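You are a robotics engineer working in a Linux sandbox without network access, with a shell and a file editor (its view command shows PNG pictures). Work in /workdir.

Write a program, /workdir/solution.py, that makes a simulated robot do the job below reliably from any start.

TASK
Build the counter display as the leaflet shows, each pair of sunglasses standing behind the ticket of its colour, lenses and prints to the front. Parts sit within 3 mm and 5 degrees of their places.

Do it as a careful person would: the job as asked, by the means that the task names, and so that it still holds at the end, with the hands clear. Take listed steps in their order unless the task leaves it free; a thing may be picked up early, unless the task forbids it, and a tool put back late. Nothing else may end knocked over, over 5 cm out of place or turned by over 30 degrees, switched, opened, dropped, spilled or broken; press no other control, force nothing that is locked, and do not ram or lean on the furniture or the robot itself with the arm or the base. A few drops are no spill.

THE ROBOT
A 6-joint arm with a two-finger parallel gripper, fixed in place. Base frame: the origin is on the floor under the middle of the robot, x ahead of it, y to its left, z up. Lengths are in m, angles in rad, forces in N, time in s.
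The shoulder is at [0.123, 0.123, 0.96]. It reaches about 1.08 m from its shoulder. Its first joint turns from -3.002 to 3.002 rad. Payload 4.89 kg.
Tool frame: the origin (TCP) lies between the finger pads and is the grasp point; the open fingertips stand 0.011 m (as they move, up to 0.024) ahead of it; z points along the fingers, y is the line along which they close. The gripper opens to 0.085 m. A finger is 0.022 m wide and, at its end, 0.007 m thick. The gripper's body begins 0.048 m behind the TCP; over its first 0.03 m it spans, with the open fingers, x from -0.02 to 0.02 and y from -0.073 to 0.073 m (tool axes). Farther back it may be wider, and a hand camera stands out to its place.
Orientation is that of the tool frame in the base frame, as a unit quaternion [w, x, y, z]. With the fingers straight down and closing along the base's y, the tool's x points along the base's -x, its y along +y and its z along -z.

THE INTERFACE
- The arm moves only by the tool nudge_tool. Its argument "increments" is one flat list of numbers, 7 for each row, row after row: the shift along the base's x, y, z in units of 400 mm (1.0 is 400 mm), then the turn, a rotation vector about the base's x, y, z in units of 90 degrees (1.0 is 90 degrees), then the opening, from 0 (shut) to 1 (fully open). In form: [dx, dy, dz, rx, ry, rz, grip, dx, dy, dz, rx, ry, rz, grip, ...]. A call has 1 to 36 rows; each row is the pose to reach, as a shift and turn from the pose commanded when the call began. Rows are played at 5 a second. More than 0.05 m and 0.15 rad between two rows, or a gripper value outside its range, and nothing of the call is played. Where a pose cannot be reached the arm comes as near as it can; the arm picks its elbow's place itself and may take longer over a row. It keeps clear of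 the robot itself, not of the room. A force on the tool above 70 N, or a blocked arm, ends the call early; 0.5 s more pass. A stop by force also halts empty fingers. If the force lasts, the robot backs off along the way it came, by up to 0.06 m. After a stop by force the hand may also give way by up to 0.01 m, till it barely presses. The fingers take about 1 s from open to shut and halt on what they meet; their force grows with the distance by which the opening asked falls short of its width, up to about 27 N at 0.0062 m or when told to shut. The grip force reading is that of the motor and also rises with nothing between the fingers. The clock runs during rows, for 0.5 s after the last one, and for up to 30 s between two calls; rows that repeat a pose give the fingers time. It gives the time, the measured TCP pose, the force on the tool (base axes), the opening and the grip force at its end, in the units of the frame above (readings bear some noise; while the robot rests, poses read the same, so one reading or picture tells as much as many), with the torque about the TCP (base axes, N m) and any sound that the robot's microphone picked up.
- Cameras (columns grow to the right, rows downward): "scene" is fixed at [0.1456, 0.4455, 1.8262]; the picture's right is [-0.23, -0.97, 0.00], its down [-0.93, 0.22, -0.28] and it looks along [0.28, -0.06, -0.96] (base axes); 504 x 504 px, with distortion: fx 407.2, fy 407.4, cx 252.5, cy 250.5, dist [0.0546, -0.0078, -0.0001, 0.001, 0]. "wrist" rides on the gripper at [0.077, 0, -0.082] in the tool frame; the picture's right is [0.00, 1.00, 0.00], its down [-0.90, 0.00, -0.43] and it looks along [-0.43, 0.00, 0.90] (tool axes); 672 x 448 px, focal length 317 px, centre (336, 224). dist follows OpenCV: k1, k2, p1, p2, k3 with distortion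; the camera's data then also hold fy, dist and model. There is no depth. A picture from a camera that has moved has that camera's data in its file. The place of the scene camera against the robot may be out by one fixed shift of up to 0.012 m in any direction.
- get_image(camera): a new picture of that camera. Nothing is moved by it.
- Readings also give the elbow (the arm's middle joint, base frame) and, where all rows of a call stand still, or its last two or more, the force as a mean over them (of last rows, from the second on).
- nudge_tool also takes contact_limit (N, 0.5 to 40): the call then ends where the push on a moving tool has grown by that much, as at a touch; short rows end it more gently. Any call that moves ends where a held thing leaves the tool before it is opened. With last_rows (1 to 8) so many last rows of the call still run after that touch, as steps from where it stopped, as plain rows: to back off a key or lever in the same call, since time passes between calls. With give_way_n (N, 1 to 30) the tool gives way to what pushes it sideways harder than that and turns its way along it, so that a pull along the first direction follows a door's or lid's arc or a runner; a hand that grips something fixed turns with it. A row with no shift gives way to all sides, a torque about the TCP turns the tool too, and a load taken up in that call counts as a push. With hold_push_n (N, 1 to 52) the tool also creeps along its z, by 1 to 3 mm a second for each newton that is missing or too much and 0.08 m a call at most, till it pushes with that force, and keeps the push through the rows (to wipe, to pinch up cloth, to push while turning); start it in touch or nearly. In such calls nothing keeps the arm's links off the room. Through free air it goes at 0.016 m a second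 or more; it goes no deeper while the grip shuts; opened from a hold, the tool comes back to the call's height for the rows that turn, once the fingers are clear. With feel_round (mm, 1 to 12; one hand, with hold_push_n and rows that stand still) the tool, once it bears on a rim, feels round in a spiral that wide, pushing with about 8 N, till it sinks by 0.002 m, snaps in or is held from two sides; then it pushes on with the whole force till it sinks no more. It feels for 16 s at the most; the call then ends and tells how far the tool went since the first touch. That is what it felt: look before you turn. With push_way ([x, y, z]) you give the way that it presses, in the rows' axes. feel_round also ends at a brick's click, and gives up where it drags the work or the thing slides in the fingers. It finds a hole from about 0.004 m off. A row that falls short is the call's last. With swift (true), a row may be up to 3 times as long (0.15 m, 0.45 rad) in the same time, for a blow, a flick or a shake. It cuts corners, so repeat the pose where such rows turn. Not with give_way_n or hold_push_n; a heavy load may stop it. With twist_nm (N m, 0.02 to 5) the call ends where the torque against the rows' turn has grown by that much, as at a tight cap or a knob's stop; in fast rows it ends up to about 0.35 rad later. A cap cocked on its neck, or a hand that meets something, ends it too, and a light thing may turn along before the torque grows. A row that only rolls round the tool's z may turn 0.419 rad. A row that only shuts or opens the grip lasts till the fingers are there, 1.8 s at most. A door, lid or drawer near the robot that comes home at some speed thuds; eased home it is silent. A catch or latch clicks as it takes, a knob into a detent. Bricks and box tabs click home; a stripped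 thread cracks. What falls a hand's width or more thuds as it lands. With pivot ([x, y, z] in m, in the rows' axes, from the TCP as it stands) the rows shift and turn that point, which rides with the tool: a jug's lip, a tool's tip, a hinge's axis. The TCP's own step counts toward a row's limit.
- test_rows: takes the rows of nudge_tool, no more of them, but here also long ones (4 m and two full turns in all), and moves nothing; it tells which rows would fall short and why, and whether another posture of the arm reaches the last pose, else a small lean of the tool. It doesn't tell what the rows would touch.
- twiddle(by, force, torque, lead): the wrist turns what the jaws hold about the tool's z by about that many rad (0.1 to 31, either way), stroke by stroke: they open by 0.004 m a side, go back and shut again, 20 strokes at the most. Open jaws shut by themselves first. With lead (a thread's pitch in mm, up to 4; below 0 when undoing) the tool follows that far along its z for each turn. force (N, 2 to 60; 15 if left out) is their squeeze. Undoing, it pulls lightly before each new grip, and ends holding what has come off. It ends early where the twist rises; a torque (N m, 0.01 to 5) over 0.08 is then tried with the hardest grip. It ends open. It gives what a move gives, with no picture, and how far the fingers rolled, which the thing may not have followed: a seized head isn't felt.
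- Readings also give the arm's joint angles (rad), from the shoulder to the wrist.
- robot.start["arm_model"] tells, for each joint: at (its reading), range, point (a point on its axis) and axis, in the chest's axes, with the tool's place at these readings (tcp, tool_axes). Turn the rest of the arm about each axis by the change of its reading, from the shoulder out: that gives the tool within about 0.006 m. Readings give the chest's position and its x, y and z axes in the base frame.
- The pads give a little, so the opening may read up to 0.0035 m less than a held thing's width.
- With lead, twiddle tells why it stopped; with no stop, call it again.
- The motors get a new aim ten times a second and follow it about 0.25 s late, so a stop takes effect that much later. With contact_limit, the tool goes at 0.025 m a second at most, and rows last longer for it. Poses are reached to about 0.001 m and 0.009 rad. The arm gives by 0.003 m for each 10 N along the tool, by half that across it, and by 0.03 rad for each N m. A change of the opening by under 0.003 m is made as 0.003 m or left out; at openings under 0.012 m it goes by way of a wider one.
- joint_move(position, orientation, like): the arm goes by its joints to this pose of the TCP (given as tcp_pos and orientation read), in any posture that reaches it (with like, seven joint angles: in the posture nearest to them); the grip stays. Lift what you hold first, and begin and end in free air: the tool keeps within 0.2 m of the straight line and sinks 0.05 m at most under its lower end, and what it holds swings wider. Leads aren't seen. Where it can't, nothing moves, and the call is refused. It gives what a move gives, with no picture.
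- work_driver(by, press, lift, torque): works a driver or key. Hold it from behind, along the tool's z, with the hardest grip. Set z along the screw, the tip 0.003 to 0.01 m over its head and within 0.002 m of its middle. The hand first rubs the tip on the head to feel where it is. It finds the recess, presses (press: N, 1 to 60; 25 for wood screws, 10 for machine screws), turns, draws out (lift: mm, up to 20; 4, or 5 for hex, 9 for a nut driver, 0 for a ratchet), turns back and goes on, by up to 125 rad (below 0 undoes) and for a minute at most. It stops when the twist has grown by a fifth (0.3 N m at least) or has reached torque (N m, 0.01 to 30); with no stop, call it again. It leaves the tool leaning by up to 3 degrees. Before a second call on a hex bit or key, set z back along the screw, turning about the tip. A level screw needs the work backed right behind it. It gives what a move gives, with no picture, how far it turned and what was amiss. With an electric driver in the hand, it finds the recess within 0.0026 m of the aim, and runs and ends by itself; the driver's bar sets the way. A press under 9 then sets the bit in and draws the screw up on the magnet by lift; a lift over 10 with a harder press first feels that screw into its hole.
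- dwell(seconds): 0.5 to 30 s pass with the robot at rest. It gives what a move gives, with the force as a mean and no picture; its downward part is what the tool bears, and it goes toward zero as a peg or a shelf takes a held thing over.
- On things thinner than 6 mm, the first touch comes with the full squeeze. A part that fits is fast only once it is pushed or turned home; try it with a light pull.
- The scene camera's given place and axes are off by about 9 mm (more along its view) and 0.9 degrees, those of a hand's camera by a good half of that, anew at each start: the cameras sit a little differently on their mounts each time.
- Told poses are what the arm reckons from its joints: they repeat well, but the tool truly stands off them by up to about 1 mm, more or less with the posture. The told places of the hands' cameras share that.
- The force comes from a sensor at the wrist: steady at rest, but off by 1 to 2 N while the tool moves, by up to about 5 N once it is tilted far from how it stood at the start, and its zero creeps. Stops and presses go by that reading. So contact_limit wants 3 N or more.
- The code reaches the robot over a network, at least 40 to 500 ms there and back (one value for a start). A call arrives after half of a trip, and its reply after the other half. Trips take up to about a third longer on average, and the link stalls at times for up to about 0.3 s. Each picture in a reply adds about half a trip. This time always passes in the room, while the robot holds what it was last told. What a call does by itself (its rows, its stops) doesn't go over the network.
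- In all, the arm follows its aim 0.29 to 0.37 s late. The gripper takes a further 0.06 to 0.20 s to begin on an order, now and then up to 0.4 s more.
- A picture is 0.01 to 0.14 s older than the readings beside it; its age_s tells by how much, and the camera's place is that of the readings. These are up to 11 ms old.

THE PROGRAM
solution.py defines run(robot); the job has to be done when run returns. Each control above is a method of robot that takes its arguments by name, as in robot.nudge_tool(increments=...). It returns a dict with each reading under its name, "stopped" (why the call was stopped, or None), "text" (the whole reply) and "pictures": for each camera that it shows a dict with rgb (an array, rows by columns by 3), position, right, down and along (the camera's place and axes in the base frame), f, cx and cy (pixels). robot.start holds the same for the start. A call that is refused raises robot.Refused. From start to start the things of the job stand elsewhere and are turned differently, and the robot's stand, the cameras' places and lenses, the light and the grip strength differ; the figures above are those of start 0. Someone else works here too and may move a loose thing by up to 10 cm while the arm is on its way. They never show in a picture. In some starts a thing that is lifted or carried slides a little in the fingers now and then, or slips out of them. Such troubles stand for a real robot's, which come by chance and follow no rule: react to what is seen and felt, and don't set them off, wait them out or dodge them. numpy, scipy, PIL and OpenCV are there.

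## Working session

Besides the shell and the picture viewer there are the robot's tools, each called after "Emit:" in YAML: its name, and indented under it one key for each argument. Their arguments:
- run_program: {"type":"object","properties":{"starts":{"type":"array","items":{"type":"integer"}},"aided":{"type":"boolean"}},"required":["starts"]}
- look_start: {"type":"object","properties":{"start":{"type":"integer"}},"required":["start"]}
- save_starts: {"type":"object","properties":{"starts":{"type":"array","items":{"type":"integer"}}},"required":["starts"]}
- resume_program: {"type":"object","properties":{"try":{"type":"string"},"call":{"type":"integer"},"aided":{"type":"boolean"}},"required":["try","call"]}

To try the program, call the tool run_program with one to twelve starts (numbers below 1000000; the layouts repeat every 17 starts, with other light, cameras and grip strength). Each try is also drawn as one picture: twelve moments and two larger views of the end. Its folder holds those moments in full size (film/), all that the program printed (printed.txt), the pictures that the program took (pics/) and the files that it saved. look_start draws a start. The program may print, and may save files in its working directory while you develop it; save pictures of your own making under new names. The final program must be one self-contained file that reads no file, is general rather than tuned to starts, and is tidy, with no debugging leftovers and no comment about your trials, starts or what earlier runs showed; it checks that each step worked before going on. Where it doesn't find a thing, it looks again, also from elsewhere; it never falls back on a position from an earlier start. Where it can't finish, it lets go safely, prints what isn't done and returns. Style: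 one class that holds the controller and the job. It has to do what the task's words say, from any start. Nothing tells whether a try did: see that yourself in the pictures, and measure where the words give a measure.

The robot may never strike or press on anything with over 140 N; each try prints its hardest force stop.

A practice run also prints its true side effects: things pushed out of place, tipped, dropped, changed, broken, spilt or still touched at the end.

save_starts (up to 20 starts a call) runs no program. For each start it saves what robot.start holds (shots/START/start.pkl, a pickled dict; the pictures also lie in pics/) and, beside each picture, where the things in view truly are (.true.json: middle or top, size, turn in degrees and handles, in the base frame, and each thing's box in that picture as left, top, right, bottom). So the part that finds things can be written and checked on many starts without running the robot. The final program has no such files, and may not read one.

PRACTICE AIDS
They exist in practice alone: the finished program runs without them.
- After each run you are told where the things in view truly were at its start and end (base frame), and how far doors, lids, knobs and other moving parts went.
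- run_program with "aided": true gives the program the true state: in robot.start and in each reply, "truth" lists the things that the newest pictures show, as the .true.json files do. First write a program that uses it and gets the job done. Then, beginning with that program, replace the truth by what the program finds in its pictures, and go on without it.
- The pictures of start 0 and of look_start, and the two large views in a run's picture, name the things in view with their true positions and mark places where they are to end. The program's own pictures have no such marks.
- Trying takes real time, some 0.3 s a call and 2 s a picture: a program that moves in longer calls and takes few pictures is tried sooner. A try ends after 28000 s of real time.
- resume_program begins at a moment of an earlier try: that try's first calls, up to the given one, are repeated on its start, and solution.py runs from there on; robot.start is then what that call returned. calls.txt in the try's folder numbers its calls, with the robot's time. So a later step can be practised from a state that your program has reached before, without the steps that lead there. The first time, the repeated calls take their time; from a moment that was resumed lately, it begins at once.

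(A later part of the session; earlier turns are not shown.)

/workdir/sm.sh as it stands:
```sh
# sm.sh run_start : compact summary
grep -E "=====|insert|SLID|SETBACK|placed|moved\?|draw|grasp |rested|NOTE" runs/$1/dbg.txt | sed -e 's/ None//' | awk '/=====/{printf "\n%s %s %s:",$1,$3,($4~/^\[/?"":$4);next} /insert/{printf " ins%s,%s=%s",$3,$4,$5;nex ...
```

Emit:
run_program:
  starts: [34,35,36,37,38,39,42,45]
  aided: true

```text
start 34: the program ran to its end; ended at 103 s after 61 calls; force stops 0; side effects: none; picture: runs/017_start34/film.png
truly, at the start (base frame, m): display base middle [0.502, 0.635, 0.751], turned -46.0 degrees; short post middle [0.904, 0.444, 0.763], turned 64.0 degrees; display cradle middle [0.144, 0.652, 0.751], turned 128.0 degrees; blue ticket middle [0.368, 0.41, 0.757], turned -52.0 degrees; blue sunglasses middle [0.699, 0.359, 0.764], turned -47.0 degrees; short post middle [0.495, 0.35, 0.763], turned 111.0 degrees; display cradle middle [0.191, 0.722, 0.751], turned -44.0 degrees; yellow ticket middle [0.331, 0.457, 0.757], turned -52.0 degrees; yellow sunglasses middle [0.725, 0.447, 0.764], turned -24.0 degrees; tall post middle [0.77, 0.206, 0.794], turned -39.0 degrees; display cradle middle [0.264, 0.787, 0.751], turned -45.0 degrees; pink ticket middle [0.294, 0.504, 0.757], turned -52.0 degrees; pink sunglasses middle [0.595, 0.216, 0.764], turned 106.0 degrees; tall post middle [0.802, 0.244, 0.794], turned -39.0 degrees; display cradle middle [0.377, 0.88, 0.751], turned 63.0 degrees; green ticket middle [0.405, 0.363, 0.757], turned -52.0 degrees
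truly, at the end (base frame, m): display base middle [0.502, 0.635, 0.751], turned -46.0 degrees; short post middle [0.904, 0.444, 0.763], turned 64.0 degrees; display cradle middle [0.144, 0.652, 0.751], turned 128.0 degrees; blue ticket middle [0.368, 0.41, 0.757], turned -52.0 degrees; blue sunglasses middle [0.699, 0.359, 0.764], turned -47.0 degrees; short post middle [0.495, 0.35, 0.763], turned 111.0 degrees; display cradle middle [0.191, 0.722, 0.751], turned -44.0 degrees; yellow ticket middle [0.331, 0.457, 0.757], turned -52.0 degrees; yellow sunglasses middle [0.725, 0.447, 0.764], turned -24.0 degrees; tall post middle [0.77, 0.206, 0.794], turned -39.0 degrees; display cradle middle [0.264, 0.787, 0.751], turned -45.0 degrees; pink ticket middle [0.294, 0.504, 0.757], turned -52.0 degrees; pink sunglasses middle [0.595, 0.216, 0.764], turned 106.0 degrees; tall post middle [0.802, 0.244, 0.794], turned -39.0 degrees; display cradle middle [0.377, 0.88, 0.751], turned 63.0 degrees; green sunglasses middle [0.676, 0.305, 0.764], turned -37.0 degrees
Not done: not found: green sunglasses

start 35: the program ran to its end; ended at 705 s after 323 calls; force stops 0; side effects: none; picture: runs/017_start35/film.png
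truly, at the start (base frame, m): display base middle [0.661, 0.541, 0.751], turned -48.0 degrees; short post middle [0.916, 0.009, 0.763], turned -103.0 degrees; display cradle middle [0.294, 0.584, 0.751], turned 142.0 degrees; blue ticket middle [0.557, 0.323, 0.757], turned -38.0 degrees; blue sunglasses middle [0.861, 0.281, 0.764], turned -44.0 degrees; short post middle [0.83, 0.162, 0.763], turned -104.0 degrees; display cradle middle [0.349, 0.692, 0.751], turned -41.0 degrees; yellow ticket middle [0.51, 0.36, 0.757], turned -38.0 degrees; yellow sunglasses middle [0.944, 0.339, 0.764], turned -15.0 degrees; tall post middle [0.897, 0.12, 0.794], turned -42.0 degrees; display cradle middle [0.462, 0.748, 0.751], turned -55.0 degrees; pink ticket middle [0.463, 0.397, 0.757], turned -38.0 degrees; pink sunglasses middle [0.677, 0.16, 0.764], turned -47.0 degrees; tall post middle [0.93, 0.157, 0.794], turned -42.0 degrees; display cradle middle [0.478, 0.928, 0.751], turned -32.0 degrees; green ticket middle [0.604, 0.286, 0.757], turned -38.0 degrees
truly, at the end (base frame, m): display base middle [0.642, 0.525, 0.751], turned -48.0 degrees; display cradle middle [0.539, 0.548, 0.793], turned -48.0 degrees; blue ticket middle [0.557, 0.323, 0.757], turned -38.0 degrees; blue sunglasses middle [0.861, 0.281, 0.764], turned -44.0 degrees; display cradle middle [0.593, 0.595, 0.843], turned -48.0 degrees; yellow ticket middle [0.51, 0.36, 0.757], turned -38.0 degrees; yellow sunglasses middle [0.944, 0.339, 0.764], turned -15.0 degrees; display cradle middle [0.653, 0.421, 0.793], turned -48.0 degrees; pink ticket middle [0.463, 0.397, 0.757], turned -38.0 degrees; pink sunglasses middle [0.677, 0.16, 0.764], turned -47.0 degrees; tall post middle [0.711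, 0.473, 0.794], turned 42.0 degrees; display cradle middle [0.478, 0.928, 0.751], turned -32.0 degrees; green ticket middle [0.604, 0.286, 0.757], turned -38.0 degrees; green sunglasses middle [0.762, 0.25, 0.764], turned -16.0 degrees; grooved upright middle [0.647, 0.631, 0.829], turned -48.0 degrees; grooved upright middle [0.747, 0.519, 0.829], turned -47.0 degrees
Not done: the cradle cannot be drawn within reach

start 36: the program ran to its end; ended at 877 s after 431 calls; force stops 0; side effects: show yellow ticket is still touched; picture: runs/017_start36/film.png
truly, at the start (base frame, m): display base middle [0.573, 0.646, 0.751], turned -40.0 degrees; short post middle [0.87, 0.245, 0.763], turned -169.0 degrees; display cradle middle [0.149, 0.735, 0.751], turned -44.0 degrees; blue ticket middle [0.396, 0.455, 0.757], turned -38.0 degrees; blue sunglasses middle [0.737, 0.419, 0.764], turned -48.0 degrees; short post middle [0.823, 0.164, 0.763], turned -64.0 degrees; display cradle middle [0.26, 0.738, 0.751], turned -38.0 degrees; yellow ticket middle [0.348, 0.491, 0.757], turned -38.0 degrees; yellow sunglasses middle [0.824, 0.503, 0.764], turned -51.0 degrees; tall post middle [0.768, 0.272, 0.794], turned -44.0 degrees; display cradle middle [0.33, 0.826, 0.751], turned -63.0 degrees; pink ticket middle [0.301, 0.528, 0.757], turned -38.0 degrees; pink sunglasses middle [0.577, 0.272, 0.764], turned -75.0 degrees; tall post middle [0.803, 0.308, 0.794], turned -44.0 degrees; display cradle middle [0.428, 0.945, 0.751], turned 35.0 degrees; green ticket middle [0.443, 0.418, 0.757], turned -38.0 degrees
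truly, at the end (base frame, m): display base middle [0.545, 0.614, 0.751], turned -40.0 degrees; display cradle middle [0.441, 0.622, 0.793], turned -40.0 degrees; blue ticket middle [0.397, 0.455, 0.757], turned -38.0 degrees; blue sunglasses middle [0.737, 0.419, 0.764], turned -48.0 degrees; display cradle middle [0.572, 0.513, 0.793], turned -40.0 degrees; yellow ticket middle [0.557, 0.498, 0.829], turned -41.0 degrees; yellow sunglasses middle [0.824, 0.503, 0.764], turned -51.0 degrees; display cradle middle [0.33, 0.826, 0.751], turned -63.0 degrees; pink ticket middle [0.301, 0.529, 0.757], turned -38.0 degrees; pink sunglasses middle [0.577, 0.272, 0.764], turned -75.0 degrees; tall post middle [0.8, 0.31, 0.794], turned -45.0 degrees; display cradle middle [0.487, 0.677, 0.843], turned -40.0 degrees; green ticket middle [0.444, 0.419, 0.757], turned -38.0 degrees; green sunglasses middle [0.68, 0.351, 0.764], turned -50.0 degrees; grooved upright middle [0.536, 0.72, 0.829], turned 140.0 degrees; grooved upright middle [0.651, 0.623, 0.829], turned -41.0 degrees
lost tall post
lost ticket
Not done: the ticket did not go into its seat

start 37: the program ran to its end; ended at 495 s after 252 calls; force stops 0; side effects: none; picture: runs/017_start37/film.png
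truly, at the start (base frame, m): display base middle [0.568, 0.59, 0.751], turned -46.0 degrees; short post middle [0.546, 0.404, 0.763], turned -129.0 degrees; display cradle middle [0.217, 0.665, 0.751], turned -38.0 degrees; blue ticket middle [0.41, 0.414, 0.757], turned -44.0 degrees; blue sunglasses middle [0.769, 0.342, 0.764], turned -50.0 degrees; short post middle [0.962, 0.45, 0.763], turned 154.0 degrees; display cradle middle [0.282, 0.722, 0.751], turned -50.0 degrees; yellow ticket middle [0.367, 0.455, 0.757], turned -44.0 degrees; yellow sunglasses middle [0.816, 0.422, 0.764], turned -48.0 degrees; tall post middle [0.784, 0.189, 0.794], turned -44.0 degrees; display cradle middle [0.341, 0.785, 0.751], turned -43.0 degrees; pink ticket middle [0.323, 0.497, 0.757], turned -44.0 degrees; pink sunglasses middle [0.627, 0.241, 0.764], turned -8.0 degrees; tall post middle [0.819, 0.225, 0.794], turned -44.0 degrees; display cradle middle [0.455, 0.868, 0.751], turned -147.0 degrees; green ticket middle [0.454, 0.373, 0.757], turned -44.0 degrees
truly, at the end (base frame, m): display base middle [0.568, 0.59, 0.751], turned -46.0 degrees; short post middle [0.469, 0.611, 0.769], turned -136.0 degrees; display cradle middle [0.217, 0.665, 0.751], turned -38.0 degrees; blue ticket middle [0.41, 0.414, 0.757], turned -44.0 degrees; blue sunglasses middle [0.769, 0.342, 0.764], turned -50.0 degrees; short post middle [0.962, 0.45, 0.763], turned 154.0 degrees; display cradle middle [0.282, 0.722, 0.751], turned -50.0 degrees; yellow ticket middle [0.367, 0.455, 0.757], turned -44.0 degrees; yellow sunglasses middle [0.816, 0.422, 0.764], turned -48.0 degrees; tall post middle [0.52, 0.662, 0.794], turned -45.0 degrees; display cradle middle [0.341, 0.785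, 0.751], turned -43.0 degrees; pink ticket middle [0.323, 0.497, 0.757], turned -44.0 degrees; pink sunglasses middle [0.627, 0.241, 0.764], turned -8.0 degrees; tall post middle [0.638, 0.54, 0.794], turned 44.0 degrees; display cradle middle [0.455, 0.868, 0.751], turned -147.0 degrees; green ticket middle [0.454, 0.373, 0.757], turned -44.0 degrees
Not done: no grasp was found for the short post

start 38: the program ran to its end; ended at 1059 s after 560 calls; force stops 0; side effects: none; picture: runs/017_start38/film.png
truly, at the start (base frame, m): display base middle [0.668, 0.539, 0.751], turned -47.0 degrees; short post middle [0.665, 0.276, 0.763], turned -137.0 degrees; display cradle middle [0.26, 0.683, 0.751], turned 141.0 degrees; blue ticket middle [0.508, 0.39, 0.757], turned -38.0 degrees; blue sunglasses middle [0.835, 0.301, 0.764], turned -45.0 degrees; short post middle [0.898, 0.465, 0.763], turned -3.0 degrees; display cradle middle [0.358, 0.555, 0.751], turned 60.0 degrees; yellow ticket middle [0.461, 0.428, 0.757], turned -38.0 degrees; yellow sunglasses middle [0.868, 0.343, 0.764], turned -47.0 degrees; tall post middle [0.926, 0.152, 0.794], turned -30.0 degrees; display cradle middle [0.392, 0.712, 0.751], turned -44.0 degrees; pink ticket middle [0.414, 0.465, 0.757], turned -38.0 degrees; pink sunglasses middle [0.633, 0.232, 0.764], turned -42.0 degrees; tall post middle [0.951, 0.195, 0.794], turned -30.0 degrees; display cradle middle [0.472, 0.815, 0.751], turned 30.0 degrees; green ticket middle [0.555, 0.353, 0.757], turned -38.0 degrees
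truly, at the end (base frame, m): display base middle [0.647, 0.52, 0.751], turned -47.0 degrees; display cradle middle [0.544, 0.54, 0.793], turned -47.0 degrees; blue ticket middle [0.53, 0.527, 0.809], turned -47.0 degrees; blue sunglasses middle [0.549, 0.545, 0.822], turned -48.0 degrees; display cradle middle [0.66, 0.416, 0.793], turned -48.0 degrees; yellow ticket middle [0.645, 0.403, 0.809], turned -48.0 degrees; yellow sunglasses middle [0.664, 0.42, 0.822], turned -48.0 degrees; tall post middle [0.602, 0.594, 0.794], turned -47.0 degrees; display cradle middle [0.712, 0.465, 0.843], turned -48.0 degrees; pink ticket middle [0.583, 0.577, 0.859], turned -47.0 degrees; pink sunglasses middle [0.603, 0.593, 0.872], turned -48.0 degrees; tall post middle [0.717, 0.468, 0.794], turned 42.0 degrees; display cradle middle [0.598, 0.59, 0.843], turned -47.0 degrees; green ticket middle [0.697, 0.451, 0.859], turned -48.0 degrees; green sunglasses middle [0.717, 0.469, 0.872], turned -48.0 degrees; grooved upright middle [0.651, 0.625, 0.829], turned -47.0 degrees

start 39: the program ran to its end; ended at 1222 s after 540 calls; force stops 0; side effects: none; picture: runs/017_start39/film.png
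truly, at the start (base frame, m): display base middle [0.797, 0.038, 0.751], turned -90.0 degrees; short post middle [0.679, -0.248, 0.763], turned -113.0 degrees; display cradle middle [0.572, 0.382, 0.751], turned 93.0 degrees; blue ticket middle [0.558, 0.064, 0.757], turned -84.0 degrees; blue sunglasses middle [0.746, -0.235, 0.764], turned -90.0 degrees; short post middle [0.841, -0.206, 0.763], turned 98.0 degrees; display cradle middle [0.674, 0.336, 0.751], turned -90.0 degrees; yellow ticket middle [0.551, 0.124, 0.757], turned -84.0 degrees; yellow sunglasses middle [0.926, -0.234, 0.764], turned -123.0 degrees; tall post middle [0.706, -0.405, 0.794], turned -83.0 degrees; display cradle middle [0.766, 0.375, 0.751], turned -83.0 degrees; pink ticket middle [0.545, 0.183, 0.757], turned -84.0 degrees; pink sunglasses middle [0.579, -0.161, 0.764], turned -90.0 degrees; tall post middle [0.756, -0.399, 0.794], turned -83.0 degrees; display cradle middle [0.926, 0.374, 0.751], turned -167.0 degrees; green ticket middle [0.564, 0.004, 0.757], turned -84.0 degrees
truly, at the end (base frame, m): display base middle [0.798, 0.039, 0.751], turned -91.0 degrees; display cradle middle [0.735, -0.044, 0.793], turned -92.0 degrees; blue ticket middle [0.72, 0.127, 0.809], turned -91.0 degrees; blue sunglasses middle [0.746, 0.126, 0.822], turned -92.0 degrees; display cradle middle [0.811, 0.123, 0.843], turned -91.0 degrees; yellow ticket middle [0.715, -0.044, 0.809], turned -92.0 degrees; yellow sunglasses middle [0.741, -0.043, 0.822], turned -92.0 degrees; tall post middle [0.817, 0.123, 0.794], turned -91.0 degrees; display cradle middle [0.74, 0.126, 0.793], turned -91.0 degrees; pink ticket middle [0.792, 0.124, 0.859], turned 89.0 degrees; pink sunglasses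 middle [0.817, 0.122, 0.872], turned -92.0 degrees; tall post middle [0.812, -0.047, 0.794], turned -1.0 degrees; display cradle middle [0.806, -0.047, 0.843], turned -91.0 degrees; green ticket middle [0.787, -0.046, 0.859], turned -91.0 degrees; green sunglasses middle [0.813, -0.046, 0.872], turned -92.0 degrees; grooved upright middle [0.874, 0.112, 0.829], turned 89.0 degrees

start 42: the program ran to its end; ended at 1094 s after 509 calls; force stops 0; side effects: none; picture: runs/017_start42/film.png
truly, at the start (base frame, m): display base middle [0.503, 0.61, 0.751], turned -39.0 degrees; short post middle [0.642, 0.199, 0.763], turned -84.0 degrees; display cradle middle [0.158, 0.661, 0.751], turned -49.0 degrees; blue ticket middle [0.372, 0.398, 0.757], turned -47.0 degrees; blue sunglasses middle [0.706, 0.374, 0.764], turned -48.0 degrees; short post middle [0.507, 0.401, 0.763], turned -69.0 degrees; display cradle middle [0.211, 0.731, 0.751], turned -49.0 degrees; yellow ticket middle [0.332, 0.442, 0.757], turned -47.0 degrees; yellow sunglasses middle [0.823, 0.453, 0.764], turned -40.0 degrees; tall post middle [0.843, 0.233, 0.794], turned -40.0 degrees; display cradle middle [0.28, 0.806, 0.751], turned -44.0 degrees; pink ticket middle [0.291, 0.486, 0.757], turned -47.0 degrees; pink sunglasses middle [0.559, 0.267, 0.764], turned 160.0 degrees; tall post middle [0.875, 0.271, 0.794], turned -40.0 degrees; display cradle middle [0.392, 0.893, 0.751], turned 74.0 degrees; green ticket middle [0.413, 0.353, 0.757], turned -47.0 degrees
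truly, at the end (base frame, m): display base middle [0.503, 0.61, 0.751], turned -39.0 degrees; display cradle middle [0.529, 0.509, 0.793], turned -40.0 degrees; blue ticket middle [0.385, 0.602, 0.812], turned -38.0 degrees; blue sunglasses middle [0.402, 0.62, 0.822], turned -39.0 degrees; display cradle middle [0.576, 0.564, 0.843], turned -39.0 degrees; yellow ticket middle [0.517, 0.494, 0.809], turned -39.0 degrees; yellow sunglasses middle [0.533, 0.513, 0.822], turned -40.0 degrees; tall post middle [0.447, 0.677, 0.794], turned -39.0 degrees; display cradle middle [0.398, 0.617, 0.793], turned -39.0 degrees; pink ticket middle [0.432, 0.657, 0.859], turned -39.0 degrees; pink sunglasses middle [0.448, 0.676, 0.872], turned -40.0 degrees; tall post middle [0.579, 0.569, 0.794], turned 51.0 degrees; display cradle middle [0.444, 0.672, 0.843], turned -39.0 degrees; green ticket middle [0.563, 0.549, 0.859], turned -39.0 degrees; green sunglasses middle [0.579, 0.569, 0.872], turned -39.0 degrees; grooved upright middle [0.492, 0.715, 0.829], turned -40.0 degrees

start 45: the program ran to its end; ended at 124 s after 63 calls; force stops 0; side effects: none; picture: runs/017_start45/film.png
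truly, at the start (base frame, m): display base middle [0.532, 0.659, 0.751], turned 140.0 degrees; short post middle [0.84, 0.194, 0.763], turned -2.0 degrees; display cradle middle [0.223, 0.644, 0.751], turned -58.0 degrees; blue ticket middle [0.39, 0.454, 0.757], turned -47.0 degrees; blue sunglasses middle [0.738, 0.392, 0.764], turned -48.0 degrees; short post middle [0.883, 0.528, 0.763], turned 107.0 degrees; display cradle middle [0.238, 0.761, 0.751], turned -45.0 degrees; yellow ticket middle [0.349, 0.498, 0.757], turned -47.0 degrees; yellow sunglasses middle [0.766, 0.469, 0.764], turned 120.0 degrees; tall post middle [0.765, 0.237, 0.794], turned -43.0 degrees; display cradle middle [0.299, 0.823, 0.751], turned -45.0 degrees; pink ticket middle [0.308, 0.542, 0.757], turned -47.0 degrees; pink sunglasses middle [0.58, 0.32, 0.764], turned 127.0 degrees; tall post middle [0.8, 0.273, 0.794], turned -43.0 degrees; display cradle middle [0.389, 0.918, 0.751], turned 117.0 degrees; green ticket middle [0.431, 0.411, 0.757], turned -47.0 degrees
truly, at the end (base frame, m): display base middle [0.532, 0.659, 0.751], turned 140.0 degrees; short post middle [0.84, 0.194, 0.763], turned -2.0 degrees; display cradle middle [0.223, 0.644, 0.751], turned -58.0 degrees; blue ticket middle [0.39, 0.454, 0.757], turned -47.0 degrees; blue sunglasses middle [0.738, 0.392, 0.764], turned -48.0 degrees; short post middle [0.883, 0.528, 0.763], turned 107.0 degrees; display cradle middle [0.238, 0.761, 0.751], turned -45.0 degrees; yellow ticket middle [0.349, 0.498, 0.757], turned -47.0 degrees; yellow sunglasses middle [0.766, 0.469, 0.764], turned 120.0 degrees; tall post middle [0.765, 0.237, 0.794], turned -43.0 degrees; display cradle middle [0.299, 0.823,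 0.751], turned -45.0 degrees; pink ticket middle [0.308, 0.542, 0.757], turned -47.0 degrees; pink sunglasses middle [0.58, 0.32, 0.764], turned 127.0 degrees; tall post middle [0.8, 0.273, 0.794], turned -43.0 degrees; display cradle middle [0.389, 0.918, 0.751], turned 117.0 degrees; green ticket middle [0.431, 0.411, 0.757], turned -47.0 degrees
Not done: not found: green sunglasses
```

```bash
cd /workdir
cat > sx.sh <<'EOF'
# only the unusual lines
for r in "$@"; do echo "== $r"; sh sm.sh $r | grep -v -E '^#[0-9]+ [a-z ]*: g\([^)]*\) ins\(0,0\)=[-0-9.]* P (0\.[789]|1\.0)[^i]*$' | grep -v '^ *$' | cut -c1-200; done
EOF
sh sx.sh 017_start35 017_start36 017_start37 017_start38 017_start39 017_start42
```

```text
== 017_start35
    #49 draw 25.5 10 -1
    #53 drawn [3.60 3.80 2.90] [-1.18 0.59 -1.67]
#57 upright : g(x[0.00 t16.0)
    #61 pregrasp 0.88 267 [0.89 -0.98 0.18] [0.08 -0.45 0.42]
     ins(0,0)=0.49 P 0.89 266 [-0.22 0.91 0.17] [0.06 -0.02 0.03]
#80 upright : g(x[0.00 t24.0)
    #84 pregrasp 0.73 150 [-0.81 0.16 0.00] [-0.02 -0.08 -0.12]
     ins(0,0)=0.44 P 0.77 143 [0.48 0.92 -0.00] [0.09 -0.03 0.18]
#100 mirror : g(x[-1.86 t8.00)
    #105 pregrasp 0.66 227 [-0.81 0.57 -0.03] [0.16 -0.09 0.14]
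    #108 SETBACK the fingers met something on their way round the mirror
#108 mirror : g(x[1.86 t8.00)
    #112 pregrasp 0.84 227 [0.19 0.09 -0.21] [-0.10 0.16 0.06]
    #115 SETBACK the fingers met something on their way round the mirror
#115 mirror : g(x[1.86 t8.00)
    #119 pregrasp 0.71 227 [0.64 0.16 -0.06] [0.06 0.09 0.61]
     ins(0,0)=0.57 P 0.94 140 [0.36 -1.00 0.00] [0.00 0.01 -0.02]
#139 header : g(x[0.00 t0.00)
    #145 pregrasp 0.89 226 [0.07 0.54 0.24] [-0.00 -0.00 -0.04]
     ins(0,0)=0.51 P 0.93 226 [0.14 0.48 0.11] [0.01 -0.06 -0.14]
#162 tall post: g(x[0.00 t8.00)
    #166 pregrasp 0.97 186 [0.73 -0.20 0.18] [0.06 -0.31 -0.25]
     ins(0,0)=13.0 ins(0,0)=0.09 P 0.96 185 [-0.38 -0.53 -0.00] [-0.05 0.05 0.47]
#193 tall post: g(x[2.15 t8.00)
    #197 pregrasp 0.98 186 [-0.59 -0.51 0.07] [0.14 -0.10 0.03]
     ins(0,0)=0.09 P 0.96 185 [0.03 -0.13 0.15] [-0.06 0.06 -0.17]
#214 short post: g(x[0.00 t0.00)
    #218 pregrasp 0.79 154 [0.22 0.15 -0.02] [0.00 -0.00 0.46]
     ins(0,0)=-0.15 P 0.96 119 [-0.55 -0.49 0.06] [-0.01 -0.07 0.08]
#234 short post: g(x[0.00 t0.00)
    #238 pregrasp 0.80 153 [1.18 0.73 0.02] [-0.00 0.00 2.40]
     ins(0,0)=-0.42 P 0.93 119 [-0.14 -0.78 0.05] [-0.05 -0.02 0.02]
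    #254 NOTE costs [[150.0 7.34 7.34 7.34] [100.0 7.08 7.08 7.08] [100.0 12.3 12.3 12.3] [100.0 12.5 12.5 12.5]]
#254 cradle : g(x[0.00 t0.00)
    #258 pregrasp 0.97 738 [0.23 -0.15 0.46] [0.00 -0.00 -0.05]
     ins(0,0)=0.11 P 0.97 738 [0.43 0.04 0.42] [0.15 0.06 -0.27]
    #277 NOTE costs [[150.0 7.08 7.08] [100.0 12.3 12.3] [100.0 12.5 12.5]]
#277 cradle : g(x[0.00 t0.00)
    #281 pregrasp 0.74 738 [0.45 0.40 0.49] [-0.00 0.00 0.21]
     ins(0,0)=0.39 P 0.94 738 [0.64 0.28 0.19] [0.00 -0.02 -0.08]
    #297 NOTE costs [[150.0 12.3] [100.0 12.5]]
#297 cradle : g(x[-41.8 t8.00)
    #301 pregrasp 0.82 738 [0.95 0.91 -0.04] [-0.00 -0.00 0.59]
     ins(0,0)=0.27 P 0.93 738 [0.93 0.42 0.37] [-0.30 0.00 -0.06]
#317 cradle :
    #319 SETBACK the cradle cannot be drawn within reach
#319 cradle :
    #321 SETBACK the cradle cannot be drawn within reach
#321 cradle :
    #323 SETBACK the cradle cannot be drawn within reach
== 017_start36
    #35 draw 42.9 10 -1
    #39 drawn [3.60 4.10 3.10] [-1.35 0.22 -1.26]
#43 upright : g(x[0.00 t0.00)
    #47 pregrasp 0.79 224 [-0.85 -0.33 -0.09] [0.13 0.24 0.12]
     ins(0,0)=0.33 P 0.70 267 [-0.60 -0.45 -0.27] [0.20 0.04 0.31]
#67 upright : g(x[0.00 t8.00)
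    #71 pregrasp 0.92 266 [1.05 -0.75 -0.07] [0.05 0.02 -0.05]
    #76 held upright  (0.27 0.59 [-0.04 0.57 -0.39] 0.02) (0.61 0.97 [0.07 0.56 22.2] -0.01) SLID
     ins(0,0)=0.90 P 0.89 266 [0.18 1.18 0.21] [0.13 -0.11 -0.26]
#90 mirror : g(x[-7.08 t32.0)
    #94 pregrasp 0.71 263 [-0.03 1.08 0.06] [0.14 0.02 0.13]
    #103 rested [1.10 0.20 0.40] [-0.44 0.64 3.58]
     ins(0,0)=0.52 P 0.86 303 [0.13 2.34 0.22] [0.23 -0.10 0.05]
#123 header : g(x[0.00 t0.00)
    #129 pregrasp 0.85 226 [0.35 0.31 -0.14] [0.00 0.00 -0.03]
     ins(0,0)=1.46 P 0.92 226 [1.76 1.80 0.19] [0.07 -0.06 -0.17]
#149 tall post:
    #151 moved? short post 0.45 179 ()
     g(x[0.00 t8.00)
    #153 pregrasp 0.92 185 [1.14 -0.18 0.09] [0.02 -0.19 -0.32]
     ins(0,0)=0.48 P 0.92 185 [-0.47 -0.60 0.10] [0.01 -0.12 0.48]
#172 tall post:
    #174 moved? short post 0.41 184 ()
     g(x[2.15 t8.00)
    #176 pregrasp 0.88 184 [0.11 -0.17 0.04] [0.55 -0.04 0.94]
    #180 SETBACK the tall post left the fingers
    #180 NOTE lost at [803.0 307.7 787.4]
#184 short post: g(x[0.00 t0.00)
    #188 pregrasp 0.73 153 [0.52 0.97 -0.01] [0.00 0.00 0.68]
     ins(0,0)=0.06 P 0.93 118 [-0.41 -0.61 0.08] [0.00 0.04 0.21]
#207 short post: g(x[0.00 t0.00)
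    #211 pregrasp 0.80 151 [-0.12 0.97 0.01] [-0.00 0.00 -0.57]
     ins(0,0)=-0.03 P 0.97 118 [0.79 0.24 -0.07] [-0.02 -0.05 -0.06]
    #230 NOTE costs [[11.0 14.3 7.40 10.5] [8.93 13.2 5.30 8.44] [12.0 14.9 13.8 18.4] [19.3 100.0 12.6 14.2]]
#230 cradle : g(x[-25.0 t0.00)
    #234 pregrasp 0.83 738 [-0.40 0.92 0.36] [-0.00 -0.00 0.04]
    #241 held cradle  (0.35 0.40 [-0.78 -0.00 1.57] 0.22) (0.57 0.90 [-0.50 0.50 1.61] 3.31) SLID
     ins(0,0)=0.30 P 0.94 738 [0.64 0.21 0.45] [-0.23 -0.27 0.20]
    #250 NOTE costs [[13.2 5.30 5.30] [14.9 13.8 12.0] [100.0 12.6 14.2]]
#250 cradle : g(x[0.00 t0.00)
    #254 pregrasp 0.76 738 [-0.25 0.36 0.69] [0.00 -0.00 0.30]
     ins(0,0)=0.62 P 0.96 738 [1.16 0.28 0.28] [-0.08 -0.15 -0.26]
    #270 NOTE costs [[14.9 13.8] [100.0 12.6]]
#270 cradle : g(x[-45.3 t24.0)
    #275 pregrasp 0.80 738 [0.06 0.94 -0.16] [-0.00 -0.00 -0.00]
     ins(0,0)=0.63 P 0.87 738 [-0.29 0.55 0.90] [-0.60 -0.32 0.09]
#292 ticket blue: g(x[0.00 t0.00)
    #298 pregrasp 0.94 148 [0.64 0.69 -0.04] [-0.07 0.07 0.29]
    #302 SETBACK the ticket left the fingers
    #302 NOTE lost at [395.4 454.6 771.0]
#306 ticket yellow: g(x[0.00 t0.00)
    #312 pregrasp 0.98 147 [-0.29 0.48 0.06] [-0.08 -0.03 0.33]
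     ins(0,0)=4.03
    #326 held ticket J (0.16 1.00 [-0.13 0.66 0.39] -0.73) (0.28 0.87 [-1.19 0.68 -2.86] 13.2) SLID
     ins(0,0)=5.19 ins(1.20,0)=5.19 ins(-1.20,0)=4.99 ins(0,1.20)=5.99 ins(0,-1.20)=3.79 ins(0,0)=4.54 ins(2.40,0)=4.44 ins(-2.40,0)=4.24 ins(0,2.40)=7.14 ins(0,-2.40)=3.64 ins(1.50,1.50)=6.24 ins(-1.
    #431 SETBACK the ticket did not go into its seat
== 017_start37
#49 upright : g(x[0.00 t0.00)
    #53 pregrasp 0.78 216 [0.27 -0.30 0.06] [-0.09 -0.27 0.55]
     ins(0,0)=16.5 ins(0,0)=1.02 P 0.79 267 [-0.47 1.03 0.01] [0.08 0.07 -0.19]
#81 upright : g(x[1.74 t8.00)
    #85 pregrasp 0.64 268 [-0.40 -2.83 0.10] [-0.64 -0.13 -0.73]
     ins(0,0)=1.07 P 0.78 269 [-0.46 -0.08 0.12] [0.05 -0.04 0.32]
#104 mirror : g(x[-7.08 t32.0)
    #108 pregrasp 0.85 278 [0.47 0.17 0.01] [-0.06 0.03 0.17]
     ins(0,0)=1.97 P 0.87 271 [-0.40 0.90 0.04] [-0.18 0.08 -0.04]
#127 header : g(x[0.00 t0.00)
    #133 pregrasp 0.86 226 [-0.06 0.18 0.20] [-0.00 0.00 -0.02]
     ins(0,0)=3.72 P 0.92 224 [0.27 0.24 0.29] [-0.02 -0.03 0.13]
#153 tall post: g(x[0.00 t8.00)
    #157 pregrasp 0.94 185 [0.24 -0.41 0.10] [0.06 -0.28 -0.56]
     ins(0,0)=0.53 P 0.97 185 [-0.17 0.00 0.11] [0.01 -0.15 0.76]
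#174 tall post: g(x[2.15 t8.00)
    #178 pregrasp 0.93 185 [-0.51 0.30 0.10] [0.44 -0.08 0.55]
    #187 held tall post  (0.45 0.85 [0.29 0.41 0.75] 0.14) (0.63 0.94 [0.04 0.41 2.08] -0.01) SLID
     ins(0,0)=0.62 P 0.85 185 [-0.07 -0.08 0.10] [0.02 -0.00 -0.61]
#197 short post: g(x[0.00 t0.00)
    #201 pregrasp 0.77 151 [-0.41 -0.02 -0.01] [0.00 -0.00 2.04]
     ins(0,0)=14.2 ins(0,0)=13.6 ins(1.20,0)=0.87 P 0.82 118 [0.39 -0.01 0.09] [-0.04 0.06 0.07]
#240 short post:
    #242 moved? short post 0.32 176 ()
     g(xgrasp tfor)
#244 short post:
    #246 moved? short post 0.44 176 ()
    #248 moved? short post 0.45 176 ()
     g(xgrasp tfor)
#250 short post: g(xgrasp tfor)
== 017_start38
    #49 draw 30.0 10 -1
    #53 drawn [3.70 3.80 2.00] [-1.43 0.26 -1.85]
#57 upright : g(x[0.00 t24.0)
    #61 pregrasp 0.87 266 [-0.07 -0.63 0.26] [0.07 -0.14 0.28]
     ins(0,0)=0.57 P 0.85 265 [-0.35 0.84 0.27] [0.19 0.09 0.34]
#80 upright : g(x[6.61 t32.0)
    #84 pregrasp 0.64 118 [0.06 -0.16 -0.01] [0.02 0.01 0.13]
     ins(0,0)=-0.17 P 0.54 120 [0.01 -0.50 0.05] [0.05 0.02 0.00]
#103 mirror : g(x[0.00 t0.00)
    #107 pregrasp 0.77 226 [0.33 0.87 -0.12] [0.20 0.11 0.10]
     ins(0,0)=0.07 P 0.94 308 [0.16 0.77 0.23] [0.38 -0.18 -0.00]
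#125 header : g(x[0.00 t0.00)
    #131 pregrasp 0.97 207 [0.81 -0.88 -0.22] [0.00 -0.00 0.11]
     ins(0,0)=1.96 P 1.00 207 [2.32 -0.33 0.25] [0.01 -0.06 -0.16]
#150 tall post: g(x[0.00 t8.00)
    #154 pregrasp 0.97 184 [-0.12 -0.03 0.07] [0.03 -0.40 -0.58]
     ins(0,0)=-0.04 P 0.95 185 [-0.33 -0.03 0.09] [-0.00 0.01 0.20]
#172 tall post: g(x[4.26 t16.0)
    #176 pregrasp 0.91 183 [-0.65 0.32 0.16] [-0.10 -0.10 -0.31]
     ins(0,0)=0.33 P 0.91 184 [0.30 -0.46 0.17] [-0.03 0.01 -0.55]
#195 short post: g(x[0.00 t0.00)
    #199 pregrasp 0.87 150 [0.11 -0.43 -0.00] [0.00 -0.00 0.07]
     ins(0,0)=14.0
    #216 held short post J (0.63 0.97 [0.03 -0.08 -0.50] 1.14) (0.72 0.97 [0.89 -0.08 -2.56] -2.27) SLID
     ins(0,0)=15.7 ins(1.20,0)=16.3 ins(-1.20,0)=2.23 P 0.85 118 [-0.05 -1.00 0.07] [-0.08 0.00 -0.09]
#243 short post: g(x[-4.26 t16.0)
    #247 pregrasp 0.70 161 [-0.46 -0.31 -0.06] [0.00 0.00 -1.74]
     ins(0,0)=0.20 P 0.98 128 [0.12 -0.45 0.03] [0.00 0.05 0.06]
    #265 NOTE costs [[7.06 8.37 8.73 7.06] [7.31 8.62 8.98 7.31] [11.9 11.9 18.1 12.5] [13.5 100.0 14.0 12.9]]
#265 cradle : g(x[0.00 t0.00)
    #270 pregrasp 0.98 668 [-0.09 0.02 0.13] [0.00 -0.00 0.01]
     ins(0,0)=0.18 P 0.97 668 [1.10 -0.04 0.18] [0.39 0.04 0.12]
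    #289 NOTE costs [[8.62 8.98 7.31] [11.9 18.1 12.5] [100.0 14.0 12.9]]
#289 cradle : g(x[0.00 t0.00)
    #293 pregrasp 0.94 668 [0.15 -0.75 0.19] [-0.00 -0.00 0.13]
     ins(0,0)=0.15 P 0.96 668 [1.10 0.67 0.02] [0.23 0.07 0.01]
    #312 NOTE costs [[11.9 18.1] [100.0 12.9]]
#312 cradle : g(x[-40.0 t0.00)
    #316 pregrasp 0.85 738 [0.47 -0.38 0.36] [0.00 -0.00 -0.04]
     ins(0,0)=-0.72 P 0.94 738 [0.42 0.12 -0.09] [0.02 0.15 -0.23]
#335 cradle : g(x[41.8 t8.00)
    #340 pregrasp 0.99 530 [1.23 -0.28 0.11] [0.00 0.00 0.07]
     ins(0,0)=-0.63 P 0.99 528 [-0.17 -0.44 -0.36] [0.08 0.10 -0.03]
#359 ticket blue: g(x[0.00 t0.00)
    #365 pregrasp 0.73 153 [0.62 0.04 -0.01] [-0.04 0.02 0.31]
     ins(0,0)=0.76 P 0.90 153 [0.19 0.13 -0.52] [0.10 -0.04 -1.29]
#384 ticket yellow: g(x[0.00 t0.00)
    #390 pregrasp 0.89 158 [1.27 -0.19 -0.03] [-0.02 0.06 -0.24]
     ins(0,0)=1.41 P 1.00 159 [-0.19 -0.09 -0.61] [0.19 0.21 -0.14]
#406 ticket pink: g(x[0.00 t0.00)
    #412 pregrasp 0.88 154 [1.26 -0.03 0.05] [0.02 -0.01 -0.27]
     ins(0,0)=4.62 ins(0,0)=1.80 P 0.99 162 [-0.01 0.16 -0.55] [0.08 0.29 0.08]
#439 ticket green: g(x[0.00 t0.00)
    #446 pregrasp 0.56 153 [1.34 -0.32 0.03] [0.01 0.02 -1.36]
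     ins(0,0)=1.13 P 0.85 164 [-0.77 -1.53 -0.40] [0.02 0.17 0.93]
#465 sunglasses blue: g(x[-29.0 t16.0)
    #470 pregrasp 0.87 758 [0.29 -0.05 0.53] [-0.00 0.00 -0.07]
     ins(0,0)=0.75 P 0.73 705 [-0.83 0.96 -0.34] [0.26 0.01 -1.01]
#488 sunglasses yellow: g(x[-29.0 t16.0)
    #493 pregrasp 0.80 756 [-0.20 -0.11 0.17] [-0.00 0.00 -0.11]
     ins(0,0)=0.67 P 0.83 678 [-0.84 -0.61 -0.05] [0.06 0.05 -0.96]
#511 sunglasses pink: g(x[-31.4 t24.0)
    #516 pregrasp 0.82 685 [0.68 -0.19 0.80] [0.00 -0.00 -0.08]
     ins(0,0)=1.18 P 0.80 670 [1.22 -0.05 0.05] [0.20 0.04 -0.10]
#533 sunglasses green: g(x[33.6 t32.0)
    #538 pregrasp 0.78 576 [-0.41 0.35 0.31] [0.00 -0.00 -0.10]
     ins(0,0)=0.36 P 0.79 551 [-1.34 -0.52 0.01] [0.02 0.01 -0.19]
== 017_start39
#49 upright : g(x[0.00 t0.00)
    #53 pregrasp 0.81 267 [0.89 0.91 0.03] [0.08 -0.31 0.10]
     ins(0,0)=0.64 P 0.73 267 [0.56 -1.22 -0.16] [0.01 -0.29 0.30]
#69 upright : g(x[1.74 t8.00)
    #73 pregrasp 0.70 269 [-0.35 -0.39 0.02] [-0.19 0.05 -0.26]
     ins(0,0)=1.40 P 0.80 268 [-1.21 -0.00 0.19] [0.03 0.00 -0.05]
#89 mirror : g(x[-5.43 t24.0)
    #93 pregrasp 0.67 224 [1.14 0.02 -0.06] [0.11 0.06 -0.61]
     ins(0,0)=8.44 P 0.58 294 [-1.46 -2.21 -0.00] [-0.53 -0.08 -0.05]
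#112 header : g(x[0.00 t0.00)
    #118 pregrasp 0.97 205 [0.74 -0.48 -0.09] [-0.00 -0.00 -0.13]
     ins(0,0)=2.20 P 0.97 204 [3.33 1.49 0.93] [0.06 -0.09 -0.34]
#137 tall post: g(x[0.00 t8.00)
    #141 pregrasp 0.95 186 [0.23 0.18 0.08] [0.06 -0.30 -0.67]
     ins(0,0)=13.7 ins(0,0)=0.76 P 0.96 185 [-0.37 1.80 0.21] [-0.24 0.04 -0.07]
#171 tall post: g(x[2.15 t8.00)
    #175 pregrasp 0.95 186 [0.15 0.17 0.04] [0.00 -0.10 -0.05]
     ins(0,0)=1.27 P 0.90 186 [-0.59 0.18 0.12] [0.03 0.14 -0.43]
#194 short post: g(x[0.00 t0.00)
    #198 pregrasp 0.77 152 [-0.03 -0.13 -0.05] [0.00 -0.00 -0.06]
     ins(0,0)=0.46 P 0.94 118 [-0.09 -0.24 0.06] [-0.04 -0.11 0.00]
#223 short post: g(x[0.00 t0.00)
    #227 pregrasp 0.81 151 [-0.21 -0.43 -0.02] [-0.00 -0.00 0.70]
     ins(0,0)=0.23 P 0.97 119 [0.15 -0.44 0.06] [-0.02 -0.03 -0.06]
    #246 NOTE costs [[6.18 6.18 6.18 9.61] [6.99 6.99 6.99 10.4] [12.9 11.5 11.6 100.0] [13.3 13.3 13.3 13.3]]
#246 cradle : g(x[0.00 t0.00)
    #250 pregrasp 0.98 668 [0.28 -0.19 0.09] [0.00 -0.00 0.01]
     ins(0,0)=0.41 P 0.95 668 [-0.37 -0.50 0.70] [0.29 -0.01 -0.11]
    #268 NOTE costs [[6.99 6.99 10.4] [11.5 11.5 100.0] [13.3 13.3 13.3]]
#268 cradle : g(x[0.00 t0.00)
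    #272 pregrasp 0.96 668 [-0.12 -0.37 0.41] [0.00 -0.00 0.04]
     ins(0,0)=0.48 P 0.96 668 [-0.07 -0.27 0.20] [0.13 0.06 -0.19]
    #292 NOTE costs [[11.5 150.0] [13.3 13.3]]
#292 cradle : g(x[-40.0 t0.00)
    #296 pregrasp 0.90 738 [0.46 -0.20 0.14] [0.00 -0.00 0.00]
     ins(0,0)=0.30 P 0.97 738 [1.05 0.84 0.46] [0.00 -0.02 0.09]
#312 cradle : g(x[41.8 t8.00)
    #317 pregrasp 0.88 738 [-0.49 0.12 -0.06] [0.00 0.00 0.03]
    #324 held cradle  (0.43 0.61 [-0.84 -0.28 0.44] 0.59) (0.52 0.83 [-0.50 -0.25 0.17] 2.68) SLID
     ins(0,0)=-0.35 P 0.91 738 [0.16 0.23 0.36] [0.06 0.12 -0.06]
#333 ticket blue: g(x[0.00 t0.00)
    #339 pregrasp 0.96 148 [0.87 0.12 -0.02] [0.01 0.06 -0.23]
     ins(0,0)=4.71 ins(0,0)=1.25 P 0.86 164 [-1.32 0.34 -0.41] [-0.10 0.12 1.52]
#369 ticket yellow: g(x[0.00 t0.00)
    #375 pregrasp 0.91 158 [1.14 -0.21 -0.05] [0.02 0.07 -0.28]
     ins(0,0)=1.54 P 0.95 153 [-0.56 -0.04 -0.36] [-0.15 0.16 -0.31]
#394 ticket pink: g(x[0.00 t0.00)
    #400 pregrasp 0.69 144 [1.20 -0.45 0.09] [0.01 0.00 -0.59]
     ins(0,0)=1.58 P 0.95 154 [0.29 1.47 -0.26] [-0.02 0.27 0.05]
#417 ticket green: g(x[0.00 t0.00)
    #424 pregrasp 0.97 148 [1.67 -0.02 0.07] [0.00 0.02 0.24]
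     ins(0,0)=1.44 P 0.85 151 [0.38 0.70 -0.39] [0.21 0.30 -0.69]
#443 sunglasses blue: g(x[-29.0 t16.0)
    #448 pregrasp 0.88 703 [0.11 0.34 0.41] [-0.00 0.00 -0.17]
     ins(0,0)=1.06 P 0.85 674 [-0.67 1.90 -0.13] [0.14 0.07 -0.49]
#466 sunglasses yellow: g(x[29.0 t16.0)
    #471 pregrasp 0.82 635 [0.09 -0.03 0.29] [-0.00 0.00 -0.07]
     ins(0,0)=1.56 P 0.79 593 [-1.92 1.04 -0.14] [0.36 0.08 -0.41]
#487 sunglasses pink: g(x[-31.4 t24.0)
    #492 pregrasp 0.86 714 [0.13 -0.35 0.31] [0.00 -0.00 0.03]
     ins(0,0)=0.89 P 0.75 682 [1.51 -0.63 0.33] [-0.05 -0.06 -0.59]
#511 sunglasses green: g(x[33.6 t32.0)
    #516 pregrasp 0.79 586 [0.01 0.23 -0.23] [0.00 -0.00 -0.08]
     ins(0,0)=0.67 P 0.78 558 [-1.03 0.73 0.01] [0.45 0.11 -0.16]
== 017_start42
#35 upright : g(x[0.00 t8.00)
    #39 pregrasp 0.88 339 [0.86 0.41 -0.01] [0.06 0.01 -0.66]
     ins(0,0)=0.97 P 0.75 271 [-0.18 -0.58 -0.25] [0.27 -0.05 0.09]
#56 upright : g(x[0.00 t24.0)
    #60 pregrasp 0.87 339 [1.30 0.13 -0.02] [-0.01 -0.46 -0.97]
     ins(0,0)=0.64 P 0.96 269 [0.15 0.49 0.14] [0.04 -0.09 0.08]
#79 mirror : g(x[-8.59 t40.0)
    #83 pregrasp 0.88 274 [0.52 -1.91 0.00] [-0.91 0.03 -0.05]
     ins(0,0)=-0.27 P 0.81 236 [1.57 1.59 -0.05] [0.31 0.38 -0.02]
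#102 header : g(x[0.00 t0.00)
    #108 pregrasp 0.98 228 [-0.17 -0.22 -0.08] [0.00 0.00 0.03]
     ins(0,0)=2.12 P 0.93 230 [2.19 0.30 0.44] [0.00 -0.11 -0.04]
#127 tall post: g(x[0.00 t8.00)
    #131 pregrasp 0.98 228 [0.78 0.64 0.02] [0.04 -0.29 -0.29]
     ins(0,0)=0.89 P 0.98 228 [-0.05 -0.89 0.16] [-0.11 -0.21 -0.23]
#147 tall post: g(x[2.15 t8.00)
    #151 pregrasp 0.99 228 [0.73 0.63 -0.04] [0.34 0.03 0.14]
     ins(0,0)=0.25 P 0.93 228 [0.35 0.01 0.10] [-0.06 -0.04 -0.19]
#169 short post: g(x[0.00 t0.00)
    #173 pregrasp 0.89 179 [-0.68 0.31 -0.00] [-0.00 -0.00 -0.37]
     ins(0,0)=12.4 ins(0,0)=-0.08 P 0.92 127 [0.15 -0.55 0.05] [0.04 -0.03 -0.09]
#203 short post: g(x[0.00 t0.00)
    #207 pregrasp 0.84 178 [0.02 0.02 -0.03] [0.00 0.00 -0.60]
     ins(0,0)=13.3 ins(0,0)=-0.09 P 0.95 127 [-0.09 -0.35 0.09] [-0.06 0.04 -0.40]
    #237 NOTE costs [[7.47 8.88 8.86 11.2] [7.01 8.42 8.41 10.8] [12.0 13.4 13.4 12.6] [15.2 13.9 13.9 100.0]]
#237 cradle : g(x[0.00 t0.00)
    #241 pregrasp 0.95 698 [-0.62 -0.24 0.00] [0.00 -0.00 0.09]
     ins(0,0)=0.19 P 0.97 697 [-0.00 0.36 0.12] [0.11 -0.12 0.27]
    #259 NOTE costs [[8.42 8.41 10.8] [13.4 13.4 12.6] [13.9 13.9 100.0]]
#259 cradle : g(x[0.00 t0.00)
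    #263 pregrasp 0.90 699 [-0.20 -0.24 0.18] [0.00 -0.00 0.10]
     ins(0,0)=0.21 P 0.98 669 [-0.53 0.06 0.14] [0.11 -0.17 -0.08]
    #281 NOTE costs [[12.0 12.6] [12.8 100.0]]
#281 cradle : g(x[-41.8 t8.00)
    #286 pregrasp 0.80 738 [-0.40 0.18 -0.43] [-0.00 -0.00 0.02]
     ins(0,0)=0.32 P 0.93 738 [0.27 0.72 0.55] [0.05 -0.21 -0.19]
#302 cradle : g(x[41.8 t8.00)
    #306 pregrasp 0.91 738 [-0.23 -0.26 -0.67] [-0.00 0.00 -0.01]
     ins(0,0)=-0.45 P 0.91 738 [0.20 0.79 0.30] [-0.02 -0.01 0.22]
#322 ticket blue: g(x[0.00 t0.00)
    #328 pregrasp 0.71 146 [0.95 -0.57 0.02] [0.05 0.02 0.06]
    #333 held ticket  (0.17 0.80 [-0.03 0.16 -0.08] 0.00) (0.34 1.00 [-0.27 0.32 5.19] 0.02) SLID
     ins(0,0)=1.93 P 0.56 149 [-1.95 0.82 0.05] [0.05 -0.01 0.43]
#345 ticket yellow: g(x[0.00 t0.00)
    #351 pregrasp 0.94 147 [-0.10 0.13 -0.04] [0.00 0.01 0.71]
     ins(0,0)=1.86 P 0.79 151 [-1.32 1.69 -0.12] [0.02 -0.01 0.47]
#367 ticket pink: g(x[0.00 t0.00)
    #373 pregrasp 0.97 145 [-0.28 -0.00 -0.05] [-0.08 -0.01 0.83]
     ins(0,0)=1.73 P 0.87 151 [-0.39 0.18 0.21] [0.09 -0.13 0.87]
#389 ticket green: g(x[0.00 t0.00)
    #396 pregrasp 0.69 153 [-1.11 -0.33 -0.02] [0.05 -0.03 2.08]
     ins(0,0)=0.95 P 0.98 149 [-0.07 0.94 0.06] [0.11 0.09 0.37]
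#412 sunglasses blue: g(x[-31.4 t24.0)
    #417 pregrasp 0.86 709 [-0.22 0.55 0.18] [-0.00 -0.00 -0.02]
     ins(0,0)=1.51 P 0.81 669 [0.97 0.79 0.41] [0.79 0.01 0.06]
#434 sunglasses yellow: g(x[-31.4 t24.0)
    #439 pregrasp 0.83 708 [-0.35 -0.01 0.29] [-0.00 0.00 0.01]
     ins(0,0)=1.34 P 0.78 671 [-0.08 0.82 0.65] [0.56 0.01 -0.79]
#455 sunglasses pink: g(x[-31.4 t24.0)
    #460 pregrasp 0.84 653 [-0.09 -0.10 0.01] [-0.00 0.00 0.30]
     ins(0,0)=1.26 P 0.78 646 [1.09 0.74 0.83] [-0.19 -0.18 -0.58]
#480 sunglasses green: g(x[31.3 t24.0)
    #485 pregrasp 0.80 564 [-0.30 0.09 -0.51] [-0.00 -0.00 -0.02]
     ins(0,0)=1.04 P 0.84 537 [-0.68 -0.32 -0.07] [0.16 0.03 0.42]
```

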